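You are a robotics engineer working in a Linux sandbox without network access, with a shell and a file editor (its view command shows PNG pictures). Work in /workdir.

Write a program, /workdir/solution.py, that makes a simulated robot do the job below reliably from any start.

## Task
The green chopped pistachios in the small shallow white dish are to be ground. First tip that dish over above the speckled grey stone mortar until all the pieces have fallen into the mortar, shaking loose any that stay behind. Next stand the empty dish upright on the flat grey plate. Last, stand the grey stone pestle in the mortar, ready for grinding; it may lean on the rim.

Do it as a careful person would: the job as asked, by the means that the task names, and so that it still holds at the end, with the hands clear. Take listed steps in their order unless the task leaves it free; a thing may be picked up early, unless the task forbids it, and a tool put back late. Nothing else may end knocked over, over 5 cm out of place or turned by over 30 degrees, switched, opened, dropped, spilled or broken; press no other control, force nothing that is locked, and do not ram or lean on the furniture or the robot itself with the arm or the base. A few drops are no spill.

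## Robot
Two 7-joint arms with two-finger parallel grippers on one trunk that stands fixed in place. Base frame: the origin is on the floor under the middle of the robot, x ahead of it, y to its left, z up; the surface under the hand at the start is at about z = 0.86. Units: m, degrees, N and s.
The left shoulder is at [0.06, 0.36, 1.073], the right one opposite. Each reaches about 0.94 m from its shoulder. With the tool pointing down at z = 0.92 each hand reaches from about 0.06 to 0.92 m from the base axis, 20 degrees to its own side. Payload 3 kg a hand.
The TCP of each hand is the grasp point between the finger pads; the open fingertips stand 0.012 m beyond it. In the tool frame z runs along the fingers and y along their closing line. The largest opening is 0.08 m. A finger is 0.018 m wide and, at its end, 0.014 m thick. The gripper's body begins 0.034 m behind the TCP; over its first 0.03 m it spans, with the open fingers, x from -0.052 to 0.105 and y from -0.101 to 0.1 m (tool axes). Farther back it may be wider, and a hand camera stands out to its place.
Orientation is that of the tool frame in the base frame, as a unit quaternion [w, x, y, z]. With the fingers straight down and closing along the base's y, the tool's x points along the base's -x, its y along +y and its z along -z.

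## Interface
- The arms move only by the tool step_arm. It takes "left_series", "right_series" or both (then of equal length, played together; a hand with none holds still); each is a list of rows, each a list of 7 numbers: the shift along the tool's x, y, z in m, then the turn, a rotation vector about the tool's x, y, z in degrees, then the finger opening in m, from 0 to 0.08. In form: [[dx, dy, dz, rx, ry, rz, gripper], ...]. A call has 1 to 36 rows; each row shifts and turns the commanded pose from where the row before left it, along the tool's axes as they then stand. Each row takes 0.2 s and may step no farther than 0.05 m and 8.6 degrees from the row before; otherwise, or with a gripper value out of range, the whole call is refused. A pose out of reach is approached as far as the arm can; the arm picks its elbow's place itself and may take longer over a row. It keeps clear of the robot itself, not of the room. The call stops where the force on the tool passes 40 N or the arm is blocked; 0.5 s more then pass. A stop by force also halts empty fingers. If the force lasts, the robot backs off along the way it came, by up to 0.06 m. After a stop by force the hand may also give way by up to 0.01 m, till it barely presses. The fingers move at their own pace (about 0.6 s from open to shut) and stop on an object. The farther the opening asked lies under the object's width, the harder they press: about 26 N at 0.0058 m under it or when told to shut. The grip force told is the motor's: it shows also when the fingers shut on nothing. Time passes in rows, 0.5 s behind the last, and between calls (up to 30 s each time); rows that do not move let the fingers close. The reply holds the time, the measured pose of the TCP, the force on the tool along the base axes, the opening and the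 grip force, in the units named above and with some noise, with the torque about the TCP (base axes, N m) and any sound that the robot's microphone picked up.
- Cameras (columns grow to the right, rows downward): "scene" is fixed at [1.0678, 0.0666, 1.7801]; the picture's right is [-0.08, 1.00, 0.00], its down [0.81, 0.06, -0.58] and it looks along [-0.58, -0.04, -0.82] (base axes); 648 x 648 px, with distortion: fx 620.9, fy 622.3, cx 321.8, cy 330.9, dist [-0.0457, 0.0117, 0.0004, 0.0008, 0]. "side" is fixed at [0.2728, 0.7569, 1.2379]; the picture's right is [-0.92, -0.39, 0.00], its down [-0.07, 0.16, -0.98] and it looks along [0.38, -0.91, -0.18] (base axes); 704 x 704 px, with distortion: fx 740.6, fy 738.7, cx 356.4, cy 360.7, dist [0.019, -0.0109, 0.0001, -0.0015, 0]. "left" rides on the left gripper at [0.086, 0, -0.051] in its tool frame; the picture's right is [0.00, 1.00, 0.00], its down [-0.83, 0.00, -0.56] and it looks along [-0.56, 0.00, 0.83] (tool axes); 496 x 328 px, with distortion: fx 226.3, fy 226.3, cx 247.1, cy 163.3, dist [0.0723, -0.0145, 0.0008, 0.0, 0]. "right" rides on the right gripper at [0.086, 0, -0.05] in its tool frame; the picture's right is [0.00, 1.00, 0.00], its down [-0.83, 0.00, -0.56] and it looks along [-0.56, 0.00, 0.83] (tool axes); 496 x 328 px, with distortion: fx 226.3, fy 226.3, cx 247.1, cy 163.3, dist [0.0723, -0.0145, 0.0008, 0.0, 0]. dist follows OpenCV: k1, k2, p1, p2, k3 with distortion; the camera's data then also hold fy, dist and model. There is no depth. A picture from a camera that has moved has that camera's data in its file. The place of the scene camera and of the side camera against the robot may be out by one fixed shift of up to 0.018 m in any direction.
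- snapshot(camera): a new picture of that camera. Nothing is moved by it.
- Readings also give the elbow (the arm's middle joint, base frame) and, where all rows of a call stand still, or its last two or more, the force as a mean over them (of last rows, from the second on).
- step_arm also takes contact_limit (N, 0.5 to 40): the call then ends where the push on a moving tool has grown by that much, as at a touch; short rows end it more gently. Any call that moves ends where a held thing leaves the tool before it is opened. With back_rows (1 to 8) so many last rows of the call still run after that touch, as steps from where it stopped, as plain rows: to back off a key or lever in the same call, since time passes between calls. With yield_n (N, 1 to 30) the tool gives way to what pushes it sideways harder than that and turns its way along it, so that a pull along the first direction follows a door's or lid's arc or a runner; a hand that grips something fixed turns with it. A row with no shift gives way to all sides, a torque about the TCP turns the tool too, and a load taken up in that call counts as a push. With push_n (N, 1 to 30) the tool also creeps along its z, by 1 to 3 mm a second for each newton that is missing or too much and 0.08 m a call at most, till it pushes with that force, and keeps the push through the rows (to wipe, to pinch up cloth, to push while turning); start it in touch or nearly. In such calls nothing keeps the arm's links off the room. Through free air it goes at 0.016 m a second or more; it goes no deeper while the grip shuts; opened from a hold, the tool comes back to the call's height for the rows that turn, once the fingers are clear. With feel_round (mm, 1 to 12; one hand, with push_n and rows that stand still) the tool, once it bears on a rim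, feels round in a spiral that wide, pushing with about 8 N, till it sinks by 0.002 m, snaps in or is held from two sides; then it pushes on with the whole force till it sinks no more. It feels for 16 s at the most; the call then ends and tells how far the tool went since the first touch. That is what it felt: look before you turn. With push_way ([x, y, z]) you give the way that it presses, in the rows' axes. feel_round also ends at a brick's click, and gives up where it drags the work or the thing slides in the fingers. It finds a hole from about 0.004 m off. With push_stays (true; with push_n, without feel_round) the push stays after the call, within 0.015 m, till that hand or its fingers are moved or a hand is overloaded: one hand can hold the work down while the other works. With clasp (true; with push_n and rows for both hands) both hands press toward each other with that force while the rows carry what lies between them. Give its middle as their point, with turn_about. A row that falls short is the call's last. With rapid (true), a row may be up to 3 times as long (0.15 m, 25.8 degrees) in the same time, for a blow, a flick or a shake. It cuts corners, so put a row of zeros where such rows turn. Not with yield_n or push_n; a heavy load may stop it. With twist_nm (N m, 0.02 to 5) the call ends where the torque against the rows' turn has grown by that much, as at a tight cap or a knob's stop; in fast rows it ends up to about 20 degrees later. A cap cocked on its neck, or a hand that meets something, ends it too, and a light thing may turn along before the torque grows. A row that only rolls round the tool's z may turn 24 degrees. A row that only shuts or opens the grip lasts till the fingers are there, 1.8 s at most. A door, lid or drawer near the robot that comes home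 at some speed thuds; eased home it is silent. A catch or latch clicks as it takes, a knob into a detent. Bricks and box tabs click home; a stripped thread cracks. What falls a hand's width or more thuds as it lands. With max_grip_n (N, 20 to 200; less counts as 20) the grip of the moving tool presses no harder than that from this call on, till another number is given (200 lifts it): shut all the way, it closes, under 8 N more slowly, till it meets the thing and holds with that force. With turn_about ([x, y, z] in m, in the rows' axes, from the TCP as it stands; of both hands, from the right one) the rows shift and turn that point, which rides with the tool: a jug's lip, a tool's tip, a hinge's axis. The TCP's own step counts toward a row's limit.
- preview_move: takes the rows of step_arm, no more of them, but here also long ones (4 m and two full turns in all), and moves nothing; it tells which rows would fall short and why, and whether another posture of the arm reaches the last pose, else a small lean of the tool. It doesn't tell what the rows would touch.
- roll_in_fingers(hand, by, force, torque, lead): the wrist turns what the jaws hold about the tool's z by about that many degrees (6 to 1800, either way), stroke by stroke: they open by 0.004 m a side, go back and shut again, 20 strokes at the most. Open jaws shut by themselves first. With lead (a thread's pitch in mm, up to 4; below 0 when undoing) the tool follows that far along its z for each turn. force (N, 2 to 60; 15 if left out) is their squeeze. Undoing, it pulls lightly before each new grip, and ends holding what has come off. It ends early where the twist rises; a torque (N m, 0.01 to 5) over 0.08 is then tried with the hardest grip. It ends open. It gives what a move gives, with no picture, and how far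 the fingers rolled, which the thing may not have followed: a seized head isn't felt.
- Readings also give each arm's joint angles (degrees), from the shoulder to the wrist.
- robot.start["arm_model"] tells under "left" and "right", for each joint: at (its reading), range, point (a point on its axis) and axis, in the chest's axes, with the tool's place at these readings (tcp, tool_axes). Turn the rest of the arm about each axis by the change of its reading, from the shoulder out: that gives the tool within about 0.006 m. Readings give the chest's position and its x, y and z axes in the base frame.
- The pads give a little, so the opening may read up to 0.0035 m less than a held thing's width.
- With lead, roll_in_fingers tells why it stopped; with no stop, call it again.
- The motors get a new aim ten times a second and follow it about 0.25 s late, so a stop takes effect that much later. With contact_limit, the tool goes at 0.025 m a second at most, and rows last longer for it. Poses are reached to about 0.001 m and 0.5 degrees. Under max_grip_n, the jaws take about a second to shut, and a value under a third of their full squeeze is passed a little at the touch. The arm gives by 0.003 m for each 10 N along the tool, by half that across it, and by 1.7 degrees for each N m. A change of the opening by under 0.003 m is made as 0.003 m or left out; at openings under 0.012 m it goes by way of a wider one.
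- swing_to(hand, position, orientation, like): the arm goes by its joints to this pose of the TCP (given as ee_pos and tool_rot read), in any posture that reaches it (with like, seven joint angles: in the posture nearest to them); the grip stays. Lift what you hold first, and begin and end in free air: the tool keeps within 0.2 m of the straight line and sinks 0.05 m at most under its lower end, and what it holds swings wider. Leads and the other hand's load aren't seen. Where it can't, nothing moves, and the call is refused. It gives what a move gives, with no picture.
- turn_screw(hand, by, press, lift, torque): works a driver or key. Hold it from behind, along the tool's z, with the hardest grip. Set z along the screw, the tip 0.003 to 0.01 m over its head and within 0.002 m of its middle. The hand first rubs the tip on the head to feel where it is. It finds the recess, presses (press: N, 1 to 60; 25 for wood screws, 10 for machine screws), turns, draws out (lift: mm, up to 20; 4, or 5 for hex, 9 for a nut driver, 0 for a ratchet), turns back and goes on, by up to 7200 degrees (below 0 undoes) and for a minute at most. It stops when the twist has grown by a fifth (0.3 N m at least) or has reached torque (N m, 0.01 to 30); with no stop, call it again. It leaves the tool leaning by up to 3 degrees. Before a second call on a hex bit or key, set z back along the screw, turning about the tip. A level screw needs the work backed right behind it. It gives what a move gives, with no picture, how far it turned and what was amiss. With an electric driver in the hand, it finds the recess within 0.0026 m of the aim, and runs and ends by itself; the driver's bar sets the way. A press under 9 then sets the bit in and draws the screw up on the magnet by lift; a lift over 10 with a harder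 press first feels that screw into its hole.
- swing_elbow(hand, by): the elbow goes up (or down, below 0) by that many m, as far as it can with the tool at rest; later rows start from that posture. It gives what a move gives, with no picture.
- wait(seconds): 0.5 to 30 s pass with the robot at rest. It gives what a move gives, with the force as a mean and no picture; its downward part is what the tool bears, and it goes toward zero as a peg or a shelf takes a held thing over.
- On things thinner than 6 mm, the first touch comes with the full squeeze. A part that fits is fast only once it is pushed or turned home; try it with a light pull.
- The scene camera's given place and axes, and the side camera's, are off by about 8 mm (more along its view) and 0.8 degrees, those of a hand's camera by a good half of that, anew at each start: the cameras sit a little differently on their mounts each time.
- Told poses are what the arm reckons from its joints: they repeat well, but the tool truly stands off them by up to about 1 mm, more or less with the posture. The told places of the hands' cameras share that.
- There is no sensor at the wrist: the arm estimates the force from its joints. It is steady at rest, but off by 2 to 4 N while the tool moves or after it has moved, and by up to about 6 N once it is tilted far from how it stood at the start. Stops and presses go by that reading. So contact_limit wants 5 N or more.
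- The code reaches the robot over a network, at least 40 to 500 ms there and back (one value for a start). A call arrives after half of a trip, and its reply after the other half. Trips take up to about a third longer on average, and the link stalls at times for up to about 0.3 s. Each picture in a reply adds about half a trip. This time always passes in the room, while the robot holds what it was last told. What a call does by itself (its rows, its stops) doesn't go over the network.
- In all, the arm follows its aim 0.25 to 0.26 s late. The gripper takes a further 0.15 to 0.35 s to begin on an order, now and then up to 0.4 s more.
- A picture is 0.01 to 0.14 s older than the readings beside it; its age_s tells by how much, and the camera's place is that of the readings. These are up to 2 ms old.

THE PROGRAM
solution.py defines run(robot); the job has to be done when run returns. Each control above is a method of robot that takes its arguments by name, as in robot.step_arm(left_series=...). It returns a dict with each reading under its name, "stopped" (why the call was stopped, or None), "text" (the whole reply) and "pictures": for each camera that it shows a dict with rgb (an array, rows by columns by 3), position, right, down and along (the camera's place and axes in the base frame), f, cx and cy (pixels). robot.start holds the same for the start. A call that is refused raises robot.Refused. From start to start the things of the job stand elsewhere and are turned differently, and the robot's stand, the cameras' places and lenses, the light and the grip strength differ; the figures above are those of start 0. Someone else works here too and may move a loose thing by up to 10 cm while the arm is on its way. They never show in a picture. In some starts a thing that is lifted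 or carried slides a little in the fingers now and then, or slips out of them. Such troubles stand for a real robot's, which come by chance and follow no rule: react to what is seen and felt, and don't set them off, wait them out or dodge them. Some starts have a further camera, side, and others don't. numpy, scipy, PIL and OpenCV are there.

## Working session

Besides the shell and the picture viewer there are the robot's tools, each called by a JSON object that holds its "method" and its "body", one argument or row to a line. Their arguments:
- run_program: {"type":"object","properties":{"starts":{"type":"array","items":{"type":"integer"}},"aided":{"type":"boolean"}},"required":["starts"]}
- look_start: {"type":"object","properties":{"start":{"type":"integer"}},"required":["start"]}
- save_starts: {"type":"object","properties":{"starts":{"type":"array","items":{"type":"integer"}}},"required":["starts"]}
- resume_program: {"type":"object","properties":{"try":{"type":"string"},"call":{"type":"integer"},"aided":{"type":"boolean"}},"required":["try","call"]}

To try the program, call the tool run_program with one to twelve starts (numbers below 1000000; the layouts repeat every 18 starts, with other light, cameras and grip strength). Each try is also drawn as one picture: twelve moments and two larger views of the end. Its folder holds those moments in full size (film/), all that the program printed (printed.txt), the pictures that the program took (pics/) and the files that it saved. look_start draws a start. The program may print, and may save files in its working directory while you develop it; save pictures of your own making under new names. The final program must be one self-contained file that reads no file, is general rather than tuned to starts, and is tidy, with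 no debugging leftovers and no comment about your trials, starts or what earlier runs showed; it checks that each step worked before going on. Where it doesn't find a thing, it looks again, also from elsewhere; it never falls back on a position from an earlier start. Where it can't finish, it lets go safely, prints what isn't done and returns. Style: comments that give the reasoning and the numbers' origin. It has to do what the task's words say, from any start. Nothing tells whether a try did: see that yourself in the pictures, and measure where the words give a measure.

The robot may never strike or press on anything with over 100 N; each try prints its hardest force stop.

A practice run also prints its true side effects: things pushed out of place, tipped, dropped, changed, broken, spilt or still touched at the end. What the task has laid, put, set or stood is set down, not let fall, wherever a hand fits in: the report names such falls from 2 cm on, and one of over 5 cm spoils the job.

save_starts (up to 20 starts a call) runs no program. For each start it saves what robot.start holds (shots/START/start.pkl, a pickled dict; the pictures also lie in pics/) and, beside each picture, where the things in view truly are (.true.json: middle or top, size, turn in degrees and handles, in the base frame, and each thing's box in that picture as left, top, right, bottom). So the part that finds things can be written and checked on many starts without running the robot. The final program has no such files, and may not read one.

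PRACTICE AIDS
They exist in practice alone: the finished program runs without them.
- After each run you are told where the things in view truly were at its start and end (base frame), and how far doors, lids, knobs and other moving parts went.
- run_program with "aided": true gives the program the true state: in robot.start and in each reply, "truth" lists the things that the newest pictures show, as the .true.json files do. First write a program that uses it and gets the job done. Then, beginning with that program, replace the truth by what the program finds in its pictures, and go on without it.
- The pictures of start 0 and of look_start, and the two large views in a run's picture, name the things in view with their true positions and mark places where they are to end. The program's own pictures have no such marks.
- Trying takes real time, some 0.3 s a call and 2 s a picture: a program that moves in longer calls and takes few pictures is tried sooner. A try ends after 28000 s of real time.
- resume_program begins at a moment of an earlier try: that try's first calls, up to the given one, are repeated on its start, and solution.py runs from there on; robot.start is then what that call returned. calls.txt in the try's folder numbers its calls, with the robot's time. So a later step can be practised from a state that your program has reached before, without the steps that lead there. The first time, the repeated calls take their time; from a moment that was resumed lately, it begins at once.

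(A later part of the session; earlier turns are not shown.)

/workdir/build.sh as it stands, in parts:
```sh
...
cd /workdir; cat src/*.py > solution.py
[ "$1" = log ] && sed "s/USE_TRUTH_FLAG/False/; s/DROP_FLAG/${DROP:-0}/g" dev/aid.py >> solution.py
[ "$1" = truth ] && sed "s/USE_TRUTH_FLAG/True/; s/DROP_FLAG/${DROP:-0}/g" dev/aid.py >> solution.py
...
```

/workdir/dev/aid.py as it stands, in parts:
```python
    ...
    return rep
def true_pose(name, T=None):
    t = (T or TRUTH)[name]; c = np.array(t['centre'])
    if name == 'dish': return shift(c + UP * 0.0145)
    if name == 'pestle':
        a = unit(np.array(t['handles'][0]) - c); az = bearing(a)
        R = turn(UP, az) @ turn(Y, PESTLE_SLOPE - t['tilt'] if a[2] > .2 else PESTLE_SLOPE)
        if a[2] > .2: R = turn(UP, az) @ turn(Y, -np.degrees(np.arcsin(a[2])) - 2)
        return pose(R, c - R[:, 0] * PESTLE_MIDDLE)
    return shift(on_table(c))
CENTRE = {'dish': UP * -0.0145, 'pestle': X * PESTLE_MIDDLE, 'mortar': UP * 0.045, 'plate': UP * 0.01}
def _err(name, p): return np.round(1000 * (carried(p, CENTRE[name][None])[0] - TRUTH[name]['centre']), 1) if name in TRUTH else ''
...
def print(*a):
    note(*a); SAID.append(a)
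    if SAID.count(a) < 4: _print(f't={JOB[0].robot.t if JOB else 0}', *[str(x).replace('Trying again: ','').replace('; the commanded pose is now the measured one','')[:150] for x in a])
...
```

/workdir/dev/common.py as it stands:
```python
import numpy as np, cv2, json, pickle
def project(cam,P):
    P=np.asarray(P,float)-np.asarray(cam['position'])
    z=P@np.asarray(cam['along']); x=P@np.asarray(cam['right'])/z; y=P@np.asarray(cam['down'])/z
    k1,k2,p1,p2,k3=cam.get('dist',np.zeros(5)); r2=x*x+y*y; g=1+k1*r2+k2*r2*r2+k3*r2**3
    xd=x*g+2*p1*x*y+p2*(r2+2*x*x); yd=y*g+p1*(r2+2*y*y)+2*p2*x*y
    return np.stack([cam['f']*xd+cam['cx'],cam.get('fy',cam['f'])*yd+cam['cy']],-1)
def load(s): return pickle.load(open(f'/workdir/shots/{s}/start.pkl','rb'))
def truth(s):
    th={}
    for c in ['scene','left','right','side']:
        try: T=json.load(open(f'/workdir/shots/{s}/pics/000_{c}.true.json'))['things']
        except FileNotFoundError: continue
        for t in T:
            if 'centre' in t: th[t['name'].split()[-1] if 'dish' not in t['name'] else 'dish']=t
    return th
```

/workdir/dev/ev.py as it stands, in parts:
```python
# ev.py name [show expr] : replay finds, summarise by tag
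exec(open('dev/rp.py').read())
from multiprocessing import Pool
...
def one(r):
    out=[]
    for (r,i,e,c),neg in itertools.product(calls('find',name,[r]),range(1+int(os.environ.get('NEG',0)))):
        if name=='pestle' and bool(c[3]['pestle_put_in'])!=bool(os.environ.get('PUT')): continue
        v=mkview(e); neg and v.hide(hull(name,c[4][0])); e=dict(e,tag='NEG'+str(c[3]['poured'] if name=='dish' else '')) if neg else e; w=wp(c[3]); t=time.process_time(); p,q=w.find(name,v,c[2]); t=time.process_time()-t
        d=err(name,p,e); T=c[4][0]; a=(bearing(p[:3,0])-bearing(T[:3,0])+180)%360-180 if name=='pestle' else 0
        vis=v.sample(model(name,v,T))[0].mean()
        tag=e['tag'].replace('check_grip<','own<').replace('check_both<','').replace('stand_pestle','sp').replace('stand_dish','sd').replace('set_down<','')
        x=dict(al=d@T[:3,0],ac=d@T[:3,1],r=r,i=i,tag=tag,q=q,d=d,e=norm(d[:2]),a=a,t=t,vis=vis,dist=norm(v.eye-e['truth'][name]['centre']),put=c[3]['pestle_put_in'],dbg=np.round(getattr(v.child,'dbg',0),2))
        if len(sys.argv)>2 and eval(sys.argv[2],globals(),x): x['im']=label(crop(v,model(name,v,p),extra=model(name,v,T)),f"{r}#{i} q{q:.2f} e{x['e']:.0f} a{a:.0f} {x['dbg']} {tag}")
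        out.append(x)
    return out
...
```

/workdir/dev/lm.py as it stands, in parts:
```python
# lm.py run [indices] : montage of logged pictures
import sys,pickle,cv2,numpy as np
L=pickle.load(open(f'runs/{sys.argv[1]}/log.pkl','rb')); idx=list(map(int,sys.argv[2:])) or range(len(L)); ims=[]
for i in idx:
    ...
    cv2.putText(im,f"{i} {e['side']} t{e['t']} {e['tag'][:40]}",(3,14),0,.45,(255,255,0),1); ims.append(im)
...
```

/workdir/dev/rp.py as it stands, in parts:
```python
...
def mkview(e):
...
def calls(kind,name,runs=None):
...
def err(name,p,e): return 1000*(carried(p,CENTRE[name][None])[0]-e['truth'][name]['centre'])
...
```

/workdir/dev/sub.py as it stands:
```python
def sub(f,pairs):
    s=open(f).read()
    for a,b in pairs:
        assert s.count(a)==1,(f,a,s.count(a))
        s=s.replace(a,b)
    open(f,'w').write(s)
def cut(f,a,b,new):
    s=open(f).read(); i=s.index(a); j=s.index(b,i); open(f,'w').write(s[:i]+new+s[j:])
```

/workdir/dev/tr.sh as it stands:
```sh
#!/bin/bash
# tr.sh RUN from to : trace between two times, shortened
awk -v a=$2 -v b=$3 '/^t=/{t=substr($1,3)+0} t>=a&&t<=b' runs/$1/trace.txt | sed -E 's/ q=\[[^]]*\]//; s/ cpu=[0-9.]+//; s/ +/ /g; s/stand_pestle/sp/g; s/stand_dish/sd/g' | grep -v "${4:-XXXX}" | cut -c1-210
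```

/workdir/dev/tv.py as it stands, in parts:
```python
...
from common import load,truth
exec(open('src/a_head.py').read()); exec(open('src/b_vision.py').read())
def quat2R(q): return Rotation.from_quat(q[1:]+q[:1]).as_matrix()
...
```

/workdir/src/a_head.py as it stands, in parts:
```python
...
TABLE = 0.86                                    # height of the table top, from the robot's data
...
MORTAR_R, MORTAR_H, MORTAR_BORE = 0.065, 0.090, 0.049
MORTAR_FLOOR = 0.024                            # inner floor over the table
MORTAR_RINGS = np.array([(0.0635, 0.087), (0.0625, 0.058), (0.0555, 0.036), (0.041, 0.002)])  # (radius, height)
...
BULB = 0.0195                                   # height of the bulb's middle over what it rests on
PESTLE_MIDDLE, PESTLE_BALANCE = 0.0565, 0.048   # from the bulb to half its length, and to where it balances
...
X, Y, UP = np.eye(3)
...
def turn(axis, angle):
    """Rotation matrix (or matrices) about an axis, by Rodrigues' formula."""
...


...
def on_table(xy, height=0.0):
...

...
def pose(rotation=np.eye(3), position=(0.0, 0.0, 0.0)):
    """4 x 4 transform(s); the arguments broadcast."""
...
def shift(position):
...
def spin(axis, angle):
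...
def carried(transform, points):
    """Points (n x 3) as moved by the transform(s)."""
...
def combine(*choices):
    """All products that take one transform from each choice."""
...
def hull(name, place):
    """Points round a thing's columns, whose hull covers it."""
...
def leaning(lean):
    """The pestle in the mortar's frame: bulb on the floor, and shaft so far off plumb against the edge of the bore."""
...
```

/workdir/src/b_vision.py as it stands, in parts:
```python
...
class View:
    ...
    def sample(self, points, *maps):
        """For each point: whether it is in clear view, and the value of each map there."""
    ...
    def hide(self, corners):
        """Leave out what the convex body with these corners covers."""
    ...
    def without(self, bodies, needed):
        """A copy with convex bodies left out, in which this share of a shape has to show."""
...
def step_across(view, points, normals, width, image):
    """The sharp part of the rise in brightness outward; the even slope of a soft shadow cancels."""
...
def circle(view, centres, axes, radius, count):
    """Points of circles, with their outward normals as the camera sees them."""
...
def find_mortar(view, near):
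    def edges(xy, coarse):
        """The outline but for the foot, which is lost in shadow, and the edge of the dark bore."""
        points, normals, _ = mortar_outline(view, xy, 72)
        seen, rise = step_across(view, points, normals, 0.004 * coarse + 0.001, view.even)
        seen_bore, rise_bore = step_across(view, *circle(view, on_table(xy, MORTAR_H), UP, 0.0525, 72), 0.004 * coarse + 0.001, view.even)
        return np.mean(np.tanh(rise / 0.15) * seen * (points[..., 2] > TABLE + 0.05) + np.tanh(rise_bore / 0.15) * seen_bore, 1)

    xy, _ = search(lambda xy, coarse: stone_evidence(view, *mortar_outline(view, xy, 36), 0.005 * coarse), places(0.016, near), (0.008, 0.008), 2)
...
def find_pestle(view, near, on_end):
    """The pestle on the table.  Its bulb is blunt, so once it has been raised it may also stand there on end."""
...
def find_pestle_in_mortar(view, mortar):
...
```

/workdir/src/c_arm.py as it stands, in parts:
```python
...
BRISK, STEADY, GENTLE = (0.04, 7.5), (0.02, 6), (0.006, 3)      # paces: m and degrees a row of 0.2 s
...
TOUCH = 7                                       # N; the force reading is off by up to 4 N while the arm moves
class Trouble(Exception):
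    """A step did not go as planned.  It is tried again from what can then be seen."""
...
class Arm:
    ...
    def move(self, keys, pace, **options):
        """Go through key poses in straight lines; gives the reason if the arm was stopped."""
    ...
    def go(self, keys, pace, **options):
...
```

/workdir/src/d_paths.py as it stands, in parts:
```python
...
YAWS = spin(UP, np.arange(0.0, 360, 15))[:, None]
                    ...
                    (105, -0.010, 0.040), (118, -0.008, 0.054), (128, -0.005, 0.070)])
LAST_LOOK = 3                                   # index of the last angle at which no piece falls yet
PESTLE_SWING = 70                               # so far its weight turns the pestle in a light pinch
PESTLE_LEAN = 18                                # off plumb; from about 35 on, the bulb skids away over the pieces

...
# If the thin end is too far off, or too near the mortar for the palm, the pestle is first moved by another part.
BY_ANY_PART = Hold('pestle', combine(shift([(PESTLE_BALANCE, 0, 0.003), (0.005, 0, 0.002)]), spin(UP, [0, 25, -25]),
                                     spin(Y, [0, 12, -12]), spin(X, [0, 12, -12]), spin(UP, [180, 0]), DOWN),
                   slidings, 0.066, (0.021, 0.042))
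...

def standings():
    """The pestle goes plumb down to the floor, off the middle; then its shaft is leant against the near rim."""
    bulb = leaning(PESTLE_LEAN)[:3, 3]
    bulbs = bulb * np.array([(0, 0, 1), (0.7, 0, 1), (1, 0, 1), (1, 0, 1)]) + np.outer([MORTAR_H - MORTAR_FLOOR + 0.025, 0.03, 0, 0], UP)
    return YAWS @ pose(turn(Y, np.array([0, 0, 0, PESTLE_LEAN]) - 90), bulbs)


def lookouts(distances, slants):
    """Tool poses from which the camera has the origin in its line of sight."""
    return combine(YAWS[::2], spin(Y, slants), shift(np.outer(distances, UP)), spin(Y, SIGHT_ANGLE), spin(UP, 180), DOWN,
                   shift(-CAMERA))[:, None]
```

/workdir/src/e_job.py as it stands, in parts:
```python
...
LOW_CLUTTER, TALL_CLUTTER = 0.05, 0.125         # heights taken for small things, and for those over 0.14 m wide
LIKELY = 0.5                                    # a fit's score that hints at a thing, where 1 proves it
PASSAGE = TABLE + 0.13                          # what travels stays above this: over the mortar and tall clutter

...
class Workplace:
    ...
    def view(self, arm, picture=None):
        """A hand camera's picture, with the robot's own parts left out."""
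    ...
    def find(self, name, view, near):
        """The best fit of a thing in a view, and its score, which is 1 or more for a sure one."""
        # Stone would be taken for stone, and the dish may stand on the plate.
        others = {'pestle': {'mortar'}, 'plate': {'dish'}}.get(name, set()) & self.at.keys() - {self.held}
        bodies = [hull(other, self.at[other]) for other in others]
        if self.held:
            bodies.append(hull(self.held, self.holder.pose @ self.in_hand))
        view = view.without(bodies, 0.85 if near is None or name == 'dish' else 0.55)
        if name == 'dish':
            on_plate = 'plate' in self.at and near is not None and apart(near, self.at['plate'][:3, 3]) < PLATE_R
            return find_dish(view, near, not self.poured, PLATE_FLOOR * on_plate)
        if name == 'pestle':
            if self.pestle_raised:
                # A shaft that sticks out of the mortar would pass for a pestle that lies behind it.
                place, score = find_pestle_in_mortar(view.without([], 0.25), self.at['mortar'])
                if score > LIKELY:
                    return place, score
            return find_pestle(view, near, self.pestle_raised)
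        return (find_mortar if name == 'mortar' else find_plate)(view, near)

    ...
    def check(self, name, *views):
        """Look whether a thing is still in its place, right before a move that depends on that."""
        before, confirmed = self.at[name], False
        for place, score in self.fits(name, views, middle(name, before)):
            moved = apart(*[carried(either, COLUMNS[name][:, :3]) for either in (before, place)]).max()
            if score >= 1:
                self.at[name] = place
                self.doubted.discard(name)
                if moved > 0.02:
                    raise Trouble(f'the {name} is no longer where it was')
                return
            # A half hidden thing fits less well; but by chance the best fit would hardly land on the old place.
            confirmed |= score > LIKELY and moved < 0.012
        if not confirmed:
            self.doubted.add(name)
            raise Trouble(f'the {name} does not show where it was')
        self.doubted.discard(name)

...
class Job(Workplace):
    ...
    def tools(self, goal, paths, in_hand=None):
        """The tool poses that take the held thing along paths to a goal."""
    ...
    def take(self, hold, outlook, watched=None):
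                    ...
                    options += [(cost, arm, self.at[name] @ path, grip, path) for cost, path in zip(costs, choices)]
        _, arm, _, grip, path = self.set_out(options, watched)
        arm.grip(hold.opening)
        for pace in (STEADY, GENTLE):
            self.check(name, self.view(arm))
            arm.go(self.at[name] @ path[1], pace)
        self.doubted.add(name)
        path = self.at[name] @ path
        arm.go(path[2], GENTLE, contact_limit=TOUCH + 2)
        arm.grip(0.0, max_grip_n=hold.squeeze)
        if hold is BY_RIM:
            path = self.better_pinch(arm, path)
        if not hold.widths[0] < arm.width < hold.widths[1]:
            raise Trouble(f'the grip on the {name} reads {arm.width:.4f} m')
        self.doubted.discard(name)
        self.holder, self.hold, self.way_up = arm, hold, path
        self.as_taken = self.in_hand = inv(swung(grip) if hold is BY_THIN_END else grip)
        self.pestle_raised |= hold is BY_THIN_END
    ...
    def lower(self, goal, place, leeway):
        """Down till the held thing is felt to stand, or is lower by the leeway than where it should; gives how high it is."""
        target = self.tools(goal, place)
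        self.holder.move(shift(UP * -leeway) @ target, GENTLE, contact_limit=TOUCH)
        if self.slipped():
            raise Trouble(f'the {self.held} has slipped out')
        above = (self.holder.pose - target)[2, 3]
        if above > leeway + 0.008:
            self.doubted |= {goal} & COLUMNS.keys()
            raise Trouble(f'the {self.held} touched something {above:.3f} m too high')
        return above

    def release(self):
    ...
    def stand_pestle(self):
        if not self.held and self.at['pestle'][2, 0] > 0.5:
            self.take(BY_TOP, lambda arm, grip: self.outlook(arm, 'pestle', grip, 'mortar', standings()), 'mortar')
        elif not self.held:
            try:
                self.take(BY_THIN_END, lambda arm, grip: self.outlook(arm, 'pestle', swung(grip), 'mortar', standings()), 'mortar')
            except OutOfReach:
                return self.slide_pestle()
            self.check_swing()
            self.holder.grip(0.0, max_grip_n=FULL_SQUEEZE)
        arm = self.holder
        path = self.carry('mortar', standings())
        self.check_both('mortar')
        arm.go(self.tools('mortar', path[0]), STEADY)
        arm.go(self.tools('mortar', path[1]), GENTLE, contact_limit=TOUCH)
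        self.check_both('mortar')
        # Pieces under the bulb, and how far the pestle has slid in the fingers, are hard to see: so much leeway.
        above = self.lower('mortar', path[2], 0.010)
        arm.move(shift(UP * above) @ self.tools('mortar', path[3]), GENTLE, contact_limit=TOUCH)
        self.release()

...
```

```bash
cd /workdir && dev/tr.sh 026_start65 18 50 "grip<" | cut -c1-150; echo ...; dev/tr.sh 026_start65 262 290 | cut -c1-170; echo; dev/tr.sh 026_start64 125 160 "grip<" | cut -c1-150; grep -h "find mortar" runs/026_start65/trace.txt | head -12 | awk '{print $3}' | tr -d '#' | tr '\n' ' '
```

```text
t=19.9 l take<pour n=5 p=[0.8244, 0.2408, 0.92] w=0.0042 G=29.0 F=[-0.6, -0.3, -2.9] held err=[ 0.7 -0.6 0.6] tilt=1 
 held dish #4 q=1.00 err=[ 1.3 -0.4 -0.7] moved=[-0. 0. 1.4]
t=23.0 r stand_by<set_out<carry<pour n=9 p=[0.5464, -0.1931, 1.2728] w=0.08 G=0.0 F=[-0.5, -1.8, 0.8] 
t=28.7 l set_out<carry<pour n=25 p=[0.717, 0.0645, 1.0169] w=0.004 G=29.2 F=[-0.3, -0.4, -0.2] held err=[-0.6 -1.1 0.2] tilt=0 
 held dish #5 q=1.00 err=[-1.1 -1. -0.3] moved=[0.5 0. 1.9]
 find mortar #5 left q=1.86 err=[-0.5 0. 0. ] p=[0.686 0.021 0.86 ]
t=32.9 l pour n=15 p=[0.7037, 0.0515, 1.0539] w=0.0038 G=28.8 F=[-0.7, 2.0, -1.5] held err=[-0.3 0.8 -1.4] tilt=70 
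 held dish #7 q=1.00 err=[-1.3 -0.4 -0.3] moved=[0.9 0. 0. ]
 find mortar #7 left q=0.17 err=[5.8 2.5 0. ] p=[0.692 0.024 0.86 ]
 find mortar #8 right q=0.20 err=[ -8. -18.5 0. ] p=[0.678 0.003 0.86 ]
Trying again: the mortar does not show where it was.
t=36.7 l recover n=12 p=[0.7167, 0.0734, 1.0256] w=0.004 G=29.3 F=[-0.9, -1.7, 0.0] held err=[-0.9 -0.2 1.2] tilt=0 
t=37.5 l recover n=1 p=[0.7082, 0.0772, 1.025] w=0.004 G=29.5 F=[1.2, -1.8, -0.3] held err=[-0.4 -0.4 1.6] tilt=1 
 find mortar #9 left q=1.28 err=[-0.5 -0.5 0. ] p=[0.686 0.021 0.86 ]
 held dish #11 q=1.00 err=[-0.7 -0.3 0.4] moved=[1. 0. 0.3]
t=41.2 l set_out<carry<pour n=10 p=[0.7119, 0.066, 1.0158] w=0.004 G=29.1 F=[-0.6, -0.8, 0.9] held err=[-1.6 0.2 1.2] tilt=0 
 held dish #12 q=1.00 err=[-1.9 0.3 0.7] moved=[1.2 0. 0.8]
 find mortar #12 left q=1.46 err=[-0.5 0. 0. ] p=[0.686 0.021 0.86 ]
t=45.5 l pour n=15 p=[0.7046, 0.0523, 1.0544] w=0.0032 G=28.9 F=[-0.3, 1.3, 0.2] held err=[-1.7 0.1 -0.3] tilt=70 
 held dish #14 q=1.00 err=[-0.4 -0.2 -0.2] moved=[1. 0. 0.6]
 find mortar #14 left q=0.21 err=[2.3 0.5 0. ] p=[0.688 0.022 0.86 ]
 find mortar #15 right q=0.19 err=[ -8.5 -19. 0. ] p=[0.678 0.002 0.86 ]
Trying again: the mortar does not show where it was.
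t=49.3 l recover n=12 p=[0.7185, 0.0758, 1.0263] w=0.0032 G=29.3 F=[-1.1, -2.1, 1.1] held err=[-0.4 -0.8 1.2] tilt=1 
...
t=262.0 l release<set_down<sd n=4 p=[0.5474, -0.2575, 1.0204] w=0.018 G=0.1 F=[0.3, -1.9, 0.4] 
 find dish #90 left q=2.39 err=[-1.8 0.8 3. ] p=[ 0.607 -0.3 0.898]
 pieces #90 0.00
 find plate #91 left q=1.08 err=[-3.2 -0.2 0. ] p=[ 0.608 -0.3 0.86 ]
t=271.3 l set_out<take<slide_pestle<sp n=20 p=[0.6898, 0.2111, 1.011] w=0.018 G=0.0 F=[-0.1, -0.6, 1.2] 
t=272.9 l grip<take<slide_pestle<sp n=1 p=[0.6891, 0.2105, 1.0111] w=0.0662 G=0.1 F=[0.2, -0.5, 0.9] 
 find pestle #93 left q=1.32 err=[ 0.9 3. -1.9] p=[0.638 0.189 0.88 ]
t=274.9 l take<slide_pestle<sp n=5 p=[0.6855, 0.1892, 0.92] w=0.0662 G=0.0 F=[-1.3, -0.5, 1.9] 
 find pestle #94 left q=1.06 err=[ 1.9 3.5 -1.9] p=[0.638 0.184 0.88 ]
t=276.5 l take<slide_pestle<sp n=3 p=[0.6848, 0.1886, 0.9205] w=0.0662 G=0.1 F=[0.0, -0.3, 1.1] 
t=279.1 l take<slide_pestle<sp n=7 p=[0.6859, 0.1782, 0.8841] w=0.0664 G=0.2 F=[-0.4, 0.6, 1.8] stopped in row 7 (left hand): the force on the tool changed by as much as 
Trying again: the left arm stopped: stopped in row 7 (left hand): the force on the tool changed by as much as was asked; the commanded pose now lies on the row's line, as
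t=280.1 l grip<recover n=1 p=[0.6855, 0.1775, 0.8851] w=0.0796 G=0.1 F=[-3.2, -1.9, 4.0] 
t=282.1 l recover n=7 p=[0.6834, 0.2168, 1.0141] w=0.08 G=0.1 F=[-0.9, -1.0, 0.8] 
 find pestle #95 left q=1.29 err=[ 2.8 1.5 -1.9] p=[0.64 0.188 0.88 ]
t=288.3 l set_out<take<slide_pestle<sp n=11 p=[0.6912, 0.1744, 1.0154] w=0.08 G=0.0 F=[-1.0, -0.9, 1.5] 
t=289.3 l grip<take<slide_pestle<sp n=1 p=[0.6912, 0.1744, 1.0155] w=0.066 G=0.1 F=[-1.1, -0.9, 1.5] 
 find pestle #97 left q=1.38 err=[ 2.3 1.6 -1.9] p=[0.639 0.187 0.88 ]

t=130.1 l set_out<carry<sp n=26 p=[0.5488, -0.0053, 1.1172] w=0.0273 G=33.6 F=[0.3, -0.5, -3.2] held err=[-2.3 -0.7 3.4] tilt=93 
 find mortar #26 left q=1.04 err=[-14.2 4.5 0. ] p=[ 0.529 -0.004 0.86 ]
t=131.6 l sp n=1 p=[0.5356, -0.0015, 1.1164] w=0.0273 G=33.6 F=[0.5, 0.4, -2.1] held err=[-1.6 -0.9 3.6] tilt=93 
t=134.8 l sp n=11 p=[0.5233, -0.0081, 1.055] w=0.0273 G=34.0 F=[0.7, 0.5, -3.1] held err=[-1.9 -0.5 4.2] tilt=93 
 find mortar #28 left q=0.75 err=[-3.3 -1. 0. ] p=[ 0.54 -0.01 0.86]
 find mortar #29 right q=1.40 err=[ 2.5 -0.2 0. ] p=[ 0.546 -0.009 0.86 ]
t=138.0 l lower<sp n=8 p=[0.5323, -0.0142, 1.0294] w=0.0273 G=33.6 F=[0.0, 0.9, -1.2] held err=[-1.8 -0.6 3.6] tilt=93 stopped in row 8 (left hand): t
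t=139.7 l sp n=7 p=[0.5175, -0.023, 1.0292] w=0.0273 G=33.8 F=[0.1, 0.3, -1.4] held err=[-0.8 -0.9 3.1] tilt=86 stopped in row 5 (left hand): the forc
t=142.6 l release<sp n=5 p=[0.5301, -0.0159, 1.0771] w=0.0563 G=0.0 F=[0.5, 0.3, -0.4] 
t=143.7 l release<sp n=2 p=[0.5301, -0.0157, 1.1087] w=0.0563 G=0.1 F=[0.2, -0.1, 0.0] 
 find pestle #30 left q=1.37 err=[-32.3 -20.4 -20. ] p=[ 0.478 -0.043 0.88 ]
t=149.2 l set_out<take<sp n=18 p=[0.4784, -0.0431, 1.1372] w=0.0563 G=0.1 F=[-0.8, 0.6, 0.0] 
 find pestle #32 left q=0.89 err=[ 9.8 -1.7 -8.3] p=[ 0.55 -0.007 0.904]
Trying again: the pestle does not show where it was.
 find pestle #33 left q=0.89 err=[10.2 -1.5 -8.6] p=[ 0.551 -0.006 0.904]
 find pestle #34 right q=1.10 err=[ 3.7 -0.4 -3.6] p=[ 0.54 -0.012 0.904]
t=152.6 l swing_home<retire<inspect n=2 p=[0.4788, -0.0434, 1.1597] w=0.0663 G=0.0 F=[0.9, 0.7, -0.6] 
t=154.4 swing left None
t=157.5 swing right None
 find dish #36 right q=2.07 err=[-1.2 -2.1 3. ] p=[ 0.569 -0.285 0.898]
 find mortar #38 right q=1.52 err=[-2.8 -1.2 0. ] p=[ 0.54 -0.01 0.86]
 find pestle #40 right q=0.01 err=[-41.3 -55.9 -78.9] p=[ 0.421 -0.109 0.88 ]
 find pestle #39 left q=1.21 err=[ 13.1 -2.2 -12.9] p=[0.554 0.001 0.904]
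 find plate #42 right q=2.20 err=[-2.2 -0.2 0. ] p=[ 0.57 -0.285 0.86 ]
The job is done.
0 1 5 7 8 9 12 14 15 16 17 19 
```

```bash
cd /workdir && python3 dev/lm.py 026_start65 5 6 7 8 93 94 && cp pics/a.png pics/b.png && python3 dev/lm.py 026_start64 26 27 30 31
```

```text
(no output)
```

View /workdir/pics/b.png

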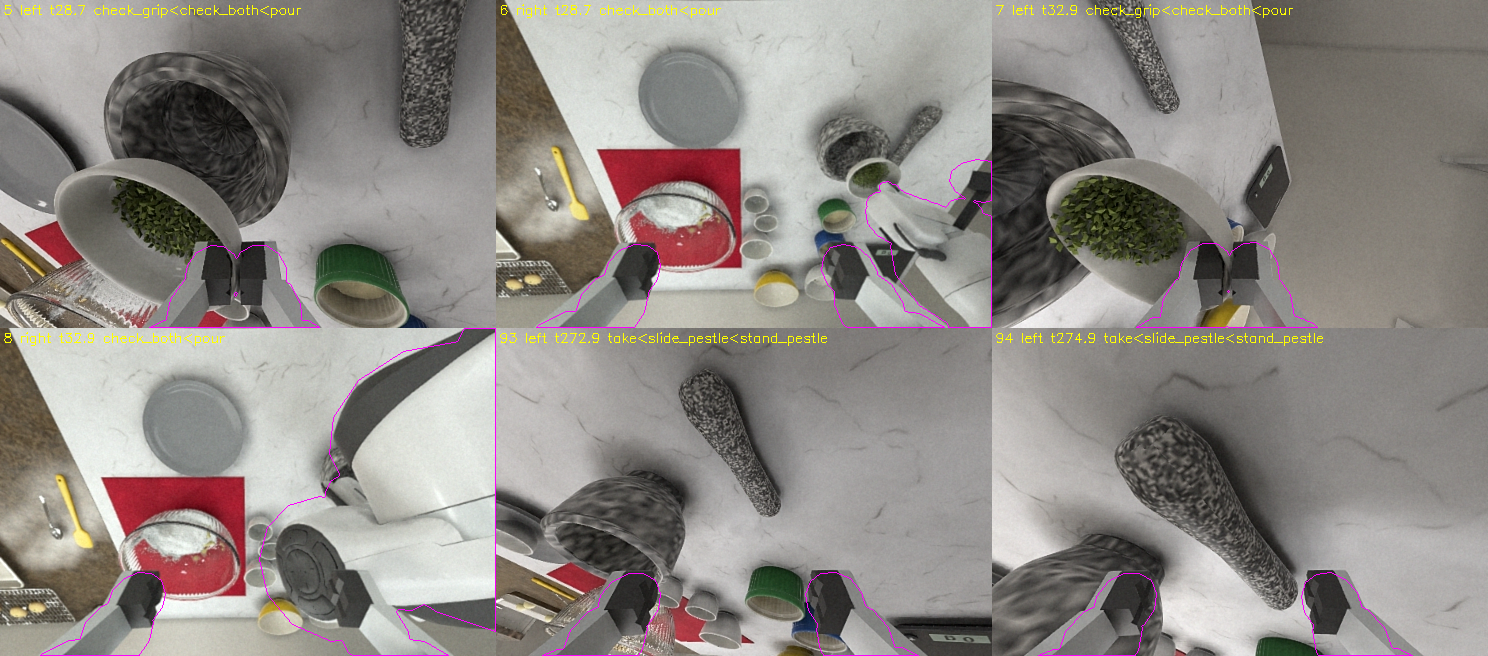

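View /workdir/pics/a.png

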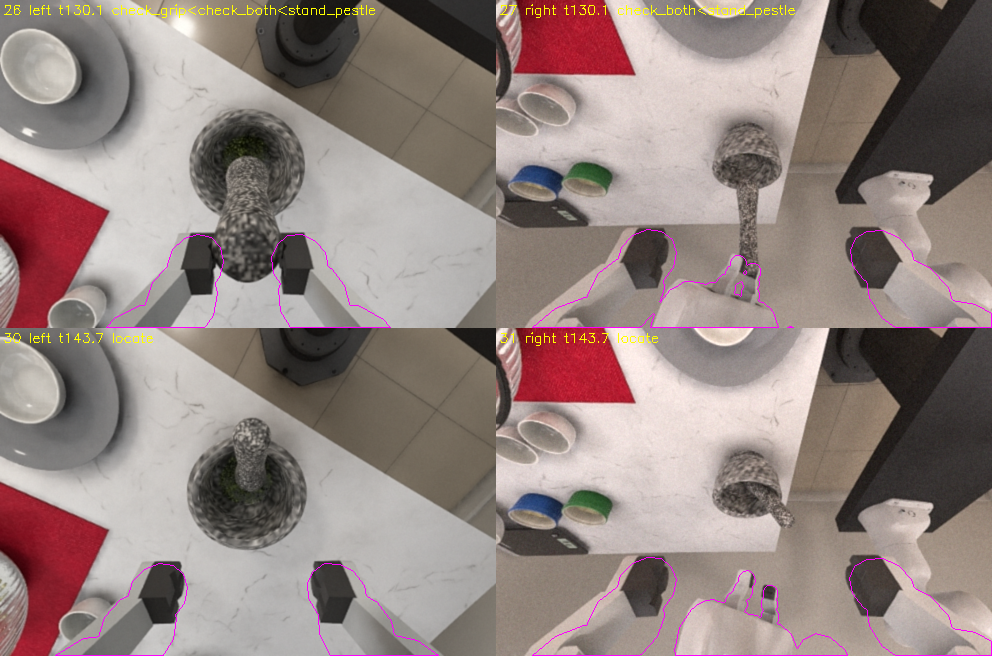

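```bash
cd /workdir && export OMP_NUM_THREADS=1 && python3 - <<'E'
exec(open('dev/sub.py').read())
a=open('dev/aid.py').read(); tp=a[a.index('def true_pose'):a.index('CENTRE =')]
s=open('dev/rp.py').read()
if 'def true_pose' not in s: open('dev/rp.py','a').write(tp)
sub('dev/ev.py',[("T=c[4][0];","T=true_pose(name,e['truth']);"),("v.hide(hull(name,c[4][0]))","v.hide(hull(name,true_pose(name,e['truth'])))")])
E
dev/tr.sh 026_start59 118 145 "grip<\|find" | cut -c1-175; RUNS="025 026" python3 dev/ev.py mortar "q>.7 and e>6.5"; python3 - <<'E'
exec(open('dev/rp.py').read())
for r,i,e,c in calls('find','pestle',sorted(glob.glob('runs/026*'))+['runs/025_start58']):
    if c[3]['pestle_put_in']:
        v=mkview(e).without([hull('mortar',c[3]['at']['mortar'])],.25); p,q=find_pestle_in_mortar(v,c[3]['at']['mortar']); v.needed=.55; p2,q2=find_pestle(v,c[2],True)
        if q<1: print(r,i,f"in {q:.2f} table {q2:.2f} up{p2[2,0]>.5} e{norm(err('pestle',p2,e)):.0f}",end=' | ')
E
```

```text
t=119.8 l set_out<carry<sp n=18 p=[0.6047, 0.0054, 1.1161] w=0.0273 G=31.3 F=[0.7, -0.7, -3.4] held err=[ 0.2 -0.7 0.6] tilt=93 
t=121.5 l sp n=1 p=[0.6076, 0.0069, 1.1166] w=0.0273 G=32.3 F=[0.4, -0.3, -3.8] held err=[ 0.2 -0.3 0.1] tilt=93 
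t=124.7 l sp n=11 p=[0.6105, 0.0197, 1.0552] w=0.0273 G=32.1 F=[1.7, 1.6, -2.5] held err=[ 0. -0.4 0.7] tilt=93 
t=128.0 l lower<sp n=7 p=[0.6123, 0.0245, 1.025] w=0.0273 G=31.9 F=[2.6, 0.7, -1.0] held err=[-0.1 0.5 0.5] tilt=92 stopped in row 7 (left hand): the force on the tool changed
t=130.0 l sp n=7 p=[0.6187, 0.0489, 1.0245] w=0.0273 G=31.5 F=[0.3, 2.1, 1.6] held err=[ 0.3 1.5 -0.1] tilt=80 stopped in row 6 (left hand): the force on the tool changed by a
t=133.0 l release<sp n=5 p=[0.6233, 0.068, 1.0674] w=0.0563 G=0.2 F=[1.2, 0.3, -1.2] 
t=134.1 l release<sp n=2 p=[0.6235, 0.0681, 1.1029] w=0.0563 G=0.1 F=[0.6, 1.5, -0.6] 
t=136.1 l swing_home<retire<inspect n=3 p=[0.6235, 0.0685, 1.1596] w=0.0563 G=0.0 F=[3.0, 1.1, -0.8] 
t=139.4 swing left None
t=140.5 r swing_home<retire<inspect n=1 p=[0.7139, -0.1995, 1.1759] w=0.08 G=0.1 F=[1.0, 0.7, 2.4] 
t=144.3 swing right None
locate                 good 28 q[0.37 0.86 1.51] e[ 3.2 13.8 14.9] | bad 0 (vis 0) q[] cpu 0.1
locate<survey          good 2 q[0.71 0.87 1.52] e[2.  2.2 2.3] | bad 0 (vis 0) q[] cpu 0.2
own<pour               good 53 q[0.12 0.21 1.17] e[ 2.3  5.  13.5] | bad 4 (vis 0) q[0.16 0.27 0.59] cpu 0.1
own<sp                 good 21 q[0.19 0.33 0.81] e[ 3.7  4.9 14.9] | bad 3 (vis 1) q[0.   0.78 0.88] cpu 0.1
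pour                   good 21 q[0.03 0.08 1.98] e[ 3.7  8.9 11.5] | bad 5 (vis 0) q[0.19 0.2  0.2 ] cpu 0.1
sp                     good 15 q[1.4  1.69 1.99] e[ 2.9  6.  10.1] | bad 0 (vis 0) q[] cpu 0.1
survey                 good 26 q[0.4  0.71 1.77] e[3.3 5.1 5.4] | bad 0 (vis 0) q[] cpu 0.2
11 shown
026s59 28 in 0.93 table 0.00 upFalse e102 | 026s59 34 in 0.00 table 0.00 upFalse e89 | 026s59 35 in 0.79 table 0.31 upFalse e142 | 026s60 31 in 0.40 table 0.20 upFalse e134 | 026s62 26 in 0.00 table 0.00 upTrue e124 | 026s62 27 in 0.93 table 0.66 upFalse e270 | 026s62 28 in 0.17 table 0.22 upFalse e225 | 026s62 29 in 0.39 table 0.03 upFalse e185 | 026s62 35 in 0.49 table 0.04 upFalse e117 | 026s62 36 in 0.00 table 0.00 upFalse e1068 | 026s62 37 in 0.27 table 0.43 upTrue e112 | 026s62 38 in 0.35 table 0.07 upTrue e111 | 026s63 30 in 0.00 table 0.00 upFalse e84 | 026s63 36 in 0.00 table 0.00 upTrue e94 | 026s63 37 in 0.00 table 0.00 upTrue e97 | 026s63 38 in 0.03 table 0.03 upFalse e179 | 026s63 39 in 0.51 table 0.21 upFalse e228 | 026s64 30 in 0.00 table 1.37 upTrue e43 | 026s64 32 in 0.89 table 0.62 upTrue e36 | 026s64 33 in 0.89 table 0.91 upFalse e117 | 026s64 40 in 0.00 table 0.01 upFalse e105 | 026s65 115 in 0.00 table 0.00 upTrue e60 | 025s58 26 in 0.00 table 1.33 upTrue e2 | 025s58 27 in 0.77 table 1.33 upTrue e9 | 025s58 28 in 0.00 table 0.31 upTrue e230 | 025s58 29 in 0.00 table 0.00 upFalse e130 | 025s58 30 in 0.76 table 1.34 upTrue e10 | 025s58 31 in 0.00 table 1.12 upFalse e80 | 025s58 32 in 0.00 table 1.41 upFalse e5 | 025s58 33 in 0.00 table 1.42 upFalse e2 | 025s58 34 in 0.00 table 1.43 upFalse e7 | 025s58 40 in 0.47 table 1.43 upTrue e53 | 025s58 41 in 0.31 table 0.14 upFalse e167 | 025s58 47 in 0.70 table 0.24 upFalse e151 | 025s58 48 in 0.00 table 0.00 upTrue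 e54 | 025s58 49 in 0.91 table 0.80 upFalse e190 | 025s58 50 in 0.82 table 0.38 upFalse e158 | 
```

View /workdir/pics/a.png

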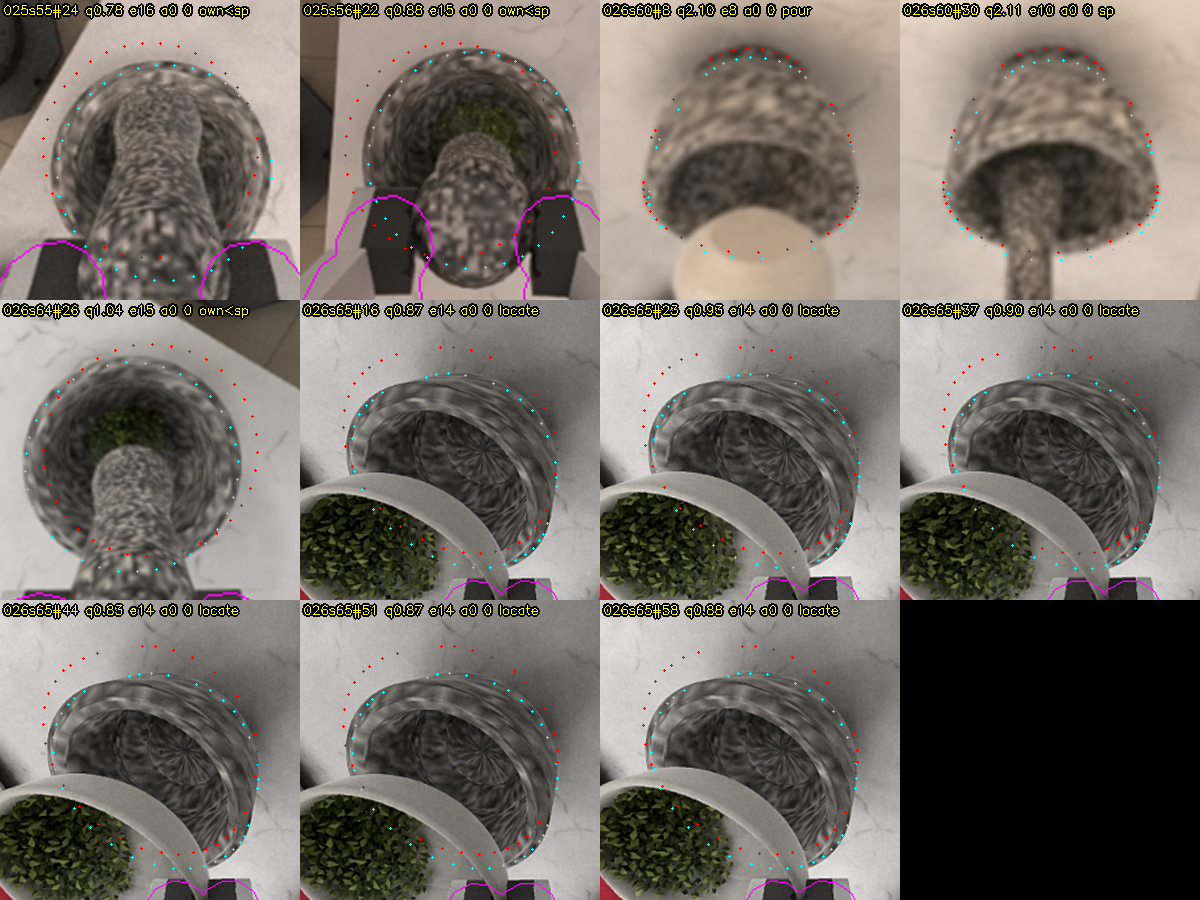

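```bash
cd /workdir && export OMP_NUM_THREADS=1 && python3 - <<'E'
exec(open('dev/sub.py').read())
f='src/d_paths.py'
cut(f,'def standings','def lookouts','''def standings():
    """The pestle goes plumb into the bore, leans till its shaft lies on the rim, and slides down to the floor.

    It aims 0.004 m into the rim, which the pinch takes up like a hinge: falling through a gap would kick the bulb away.
    """
    plumb = pose(turn(Y, -90), np.outer([MORTAR_H + 0.025 + BULB, MORTAR_FLOOR + 0.03 + BULB], UP))
    leant = shift(X * 0.004) @ leaning(PESTLE_LEAN) @ shift(np.outer([0.018, 0], X))
    return YAWS @ np.concatenate([plumb, leant])


''')
sub(f,[("PESTLE_LEAN = 18 ","PESTLE_LEAN = 16 "),("LAST_LOOK = 3 ","LAST_LOOK = 2 "),
("[(PESTLE_BALANCE, 0, 0.003), (0.005, 0, 0.002)]","[(PESTLE_BALANCE, 0, 0.005), (0.005, 0, 0.003)]"),("spin(X, [0, 12, -12])","spin(X, [0, 9, -9])")])
f='src/e_job.py'
sub(f,[('''        # Pieces under the bulb, and how far the pestle has slid in the fingers, are hard to see: so much leeway.
        above = self.lower('mortar', path[2], 0.010)
        arm.move(shift(UP * above) @ self.tools('mortar', path[3]), GENTLE, contact_limit=TOUCH)
''','''        arm.go(self.tools('mortar', path[1:3]), GENTLE)
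        # Pieces under the bulb, and how far the pestle has slid in the fingers, are hard to see: so much leeway.
        self.lower('mortar', path[3], 0.010)
'''),
('''or is lower by the leeway than where it should; gives how high it is."""''','''or is lower by the leeway than where it should."""'''),
("m too high')\n        return above\n","m too high')\n"),
('''        arm.go(path[2], GENTLE, contact_limit=TOUCH + 2)
''','''        if arm.move(path[2], GENTLE, contact_limit=TOUCH + 2) and norm((arm.pose - path[2])[:3, 3]) > 0.003:
            raise Trouble(f'the hand was stopped on its way to the {name}')
'''),
('''            if self.pestle_raised:
                # A shaft that sticks out of the mortar would pass for a pestle that lies behind it.
                place, score = find_pestle_in_mortar(view.without([], 0.25), self.at['mortar'])
                if score > LIKELY:
                    return place, score
''','''            if self.pestle_raised:
                place, score = find_pestle_in_mortar(view.without([], 0.25), self.at['mortar'])
                if score >= 1:
                    return place, score
                # A shaft that sticks out of the mortar would pass for a pestle on the table behind it.
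                view.hide(carried(combine(self.at['mortar'], YAWS, leaning(np.array([10, 30, 50]))), X[None] * 0.14)[:, 0])
'''),
("            confirmed |= score > LIKELY and moved < 0.012\n        if not confirmed:\n","""            confirmed |= score > 0.1 and moved < 0.012
        # If it was twice found unmoved after such a look, it is merely hidden from here.
        if not confirmed and self.false_alarms[name] < 2:
            self.false_alarms[name] += 1
"""),
("LIKELY = 0.5                                    # a fit's score that hints at a thing, where 1 proves it\n",""),
])
s=open('src/b_vision.py').read()
s=s.replace('''        seen_bore, rise_bore = step_across(view, *circle(view, on_table(xy, MORTAR_H), UP, 0.0525, 72), 0.004 * coarse + 0.001, view.even)
        return np.mean(np.tanh(rise / 0.15) * seen * (points[..., 2] > TABLE + 0.05) + np.tanh(rise_bore / 0.15) * seen_bore, 1)
''','''        outline = np.tanh(rise / 0.15) * seen * (points[..., 2] > TABLE + 0.05)
        points, normals = circle(view, on_table(xy, MORTAR_H), UP, 0.0525, 72)
        seen, rise = step_across(view, points, normals, 0.004 * coarse + 0.001, view.even)
        on_rim = view.sample(points + 0.005 * normals, view.stone)[1]
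        return np.mean(outline + eval(os.environ.get('B','1')) * np.tanh(rise / 0.15) * seen, 1)
''')
open('src/b_vision.py','w').write("import os; MORTAR_RINGS=np.array(eval(os.environ['MR'])) if 'MR' in os.environ else MORTAR_RINGS #TMP\n"+s)
E
cat > dev/em.sh <<'E'
RUNS="016 024 025 026" python3 dev/ev.py mortar >/dev/null; python3 - <<'F'
import pickle,numpy as np
R=pickle.load(open('/tmp/ev_mortar.pkl','rb')); o=''
for n,A in (('near',[x for x in R if x['dist']<.27]),('far',[x for x in R if x['dist']>=.27])):
    S=[x['e'] for x in A if x['q']>=1]; C=[x['e'] for x in A if x['vis']>.25]
    o+=f" {n}: sure {len(S)}/{len(A)} e{np.round(np.percentile(S,[50,90,99,100]),1)} vis>.25 {len(C)} e>8: {sum(e>8 for e in C)} e>12: {sum(e>12 for e in C)};"
print(o)
F
E
A="[(0.0635, 0.087), (0.0648,.078), (0.0630, 0.058), (0.0555, 0.036), (0.041, 0.002)]"; A2="[(0.0642, 0.088), (0.0652,.078), (0.0635, 0.058), (0.056, 0.036), (0.041, 0.002)]"
bash dev/em.sh; B=on_rim bash dev/em.sh; MR=$A bash dev/em.sh; MR=$A B=on_rim bash dev/em.sh; MR=$A B=.5 bash dev/em.sh;  MR=$A2 B=on_rim bash dev/em.sh;  MR=$A2 B=.5 bash dev/em.sh
```

```text
 near: sure 64/129 e[1.8 3.5 5.2 5.4] vis>.25 125 e>8: 17 e>12: 17; far: sure 164/197 e[ 3.1  6.3  9.  14.9] vis>.25 181 e>8: 14 e>12: 8;
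 near: sure 69/129 e[1.3 3.3 4.8 5.2] vis>.25 125 e>8: 15 e>12: 14; far: sure 162/197 e[ 3.1  5.7  8.7 10.1] vis>.25 181 e>8: 12 e>12: 4;
 near: sure 70/129 e[ 1.6  4.9 13.9 13.9] vis>.25 125 e>8: 13 e>12: 12; far: sure 163/197 e[ 3.1  6.   8.5 10.1] vis>.25 181 e>8: 11 e>12: 5;
 near: sure 72/129 e[1.3 3.2 5.6 6.1] vis>.25 125 e>8: 9 e>12: 8; far: sure 163/197 e[ 3.2  5.8  8.5 10.1] vis>.25 181 e>8: 9 e>12: 3;
 near: sure 69/129 e[1.4 2.9 5.5 6.1] vis>.25 125 e>8: 10 e>12: 6; far: sure 165/197 e[ 3.2  5.8  7.9 10.1] vis>.25 181 e>8: 6 e>12: 2;
 near: sure 70/129 e[1.3 2.1 3.4 4.4] vis>.25 125 e>8: 18 e>12: 15; far: sure 162/197 e[ 3.2  6.2  8.8 10.1] vis>.25 181 e>8: 9 e>12: 4;
 near: sure 68/129 e[1.5 2.1 3.4 4.4] vis>.25 125 e>8: 16 e>12: 12; far: sure 162/197 e[ 3.3  6.1  8.6 10.1] vis>.25 181 e>8: 8 e>12: 4;
```

```bash
cd /workdir && export OMP_NUM_THREADS=1; A="[(0.0635, 0.087), (0.0648,.078), (0.0630, 0.058), (0.0555, 0.036), (0.041, 0.002)]"; A3="[(0.064, 0.0875), (0.065,.078), (0.0632, 0.058), (0.0557, 0.036), (0.041, 0.002)]"
MR=$A B=".6*on_rim" bash dev/em.sh; MR=$A3 B=".6*on_rim" bash dev/em.sh; MR=$A3 B=".3" bash dev/em.sh; MR=$A B=".6*on_rim" RUNS="016 024 025 026" python3 dev/ev.py mortar "vis>.25 and e>10" | tail -1
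```

```text
 near: sure 68/129 e[1.4 3.7 6.  6.1] vis>.25 125 e>8: 11 e>12: 8; far: sure 164/197 e[ 3.1  5.9  8.3 10.1] vis>.25 181 e>8: 8 e>12: 3;
 near: sure 72/129 e[1.3 2.5 4.9 5.7] vis>.25 125 e>8: 9 e>12: 8; far: sure 163/197 e[ 3.2  6.   8.5 10.1] vis>.25 181 e>8: 9 e>12: 3;
 near: sure 71/129 e[1.5 2.4 4.8 5.7] vis>.25 125 e>8: 13 e>12: 9; far: sure 161/197 e[ 3.1  5.8  8.1 10.1] vis>.25 181 e>8: 7 e>12: 3;
12 shown
```

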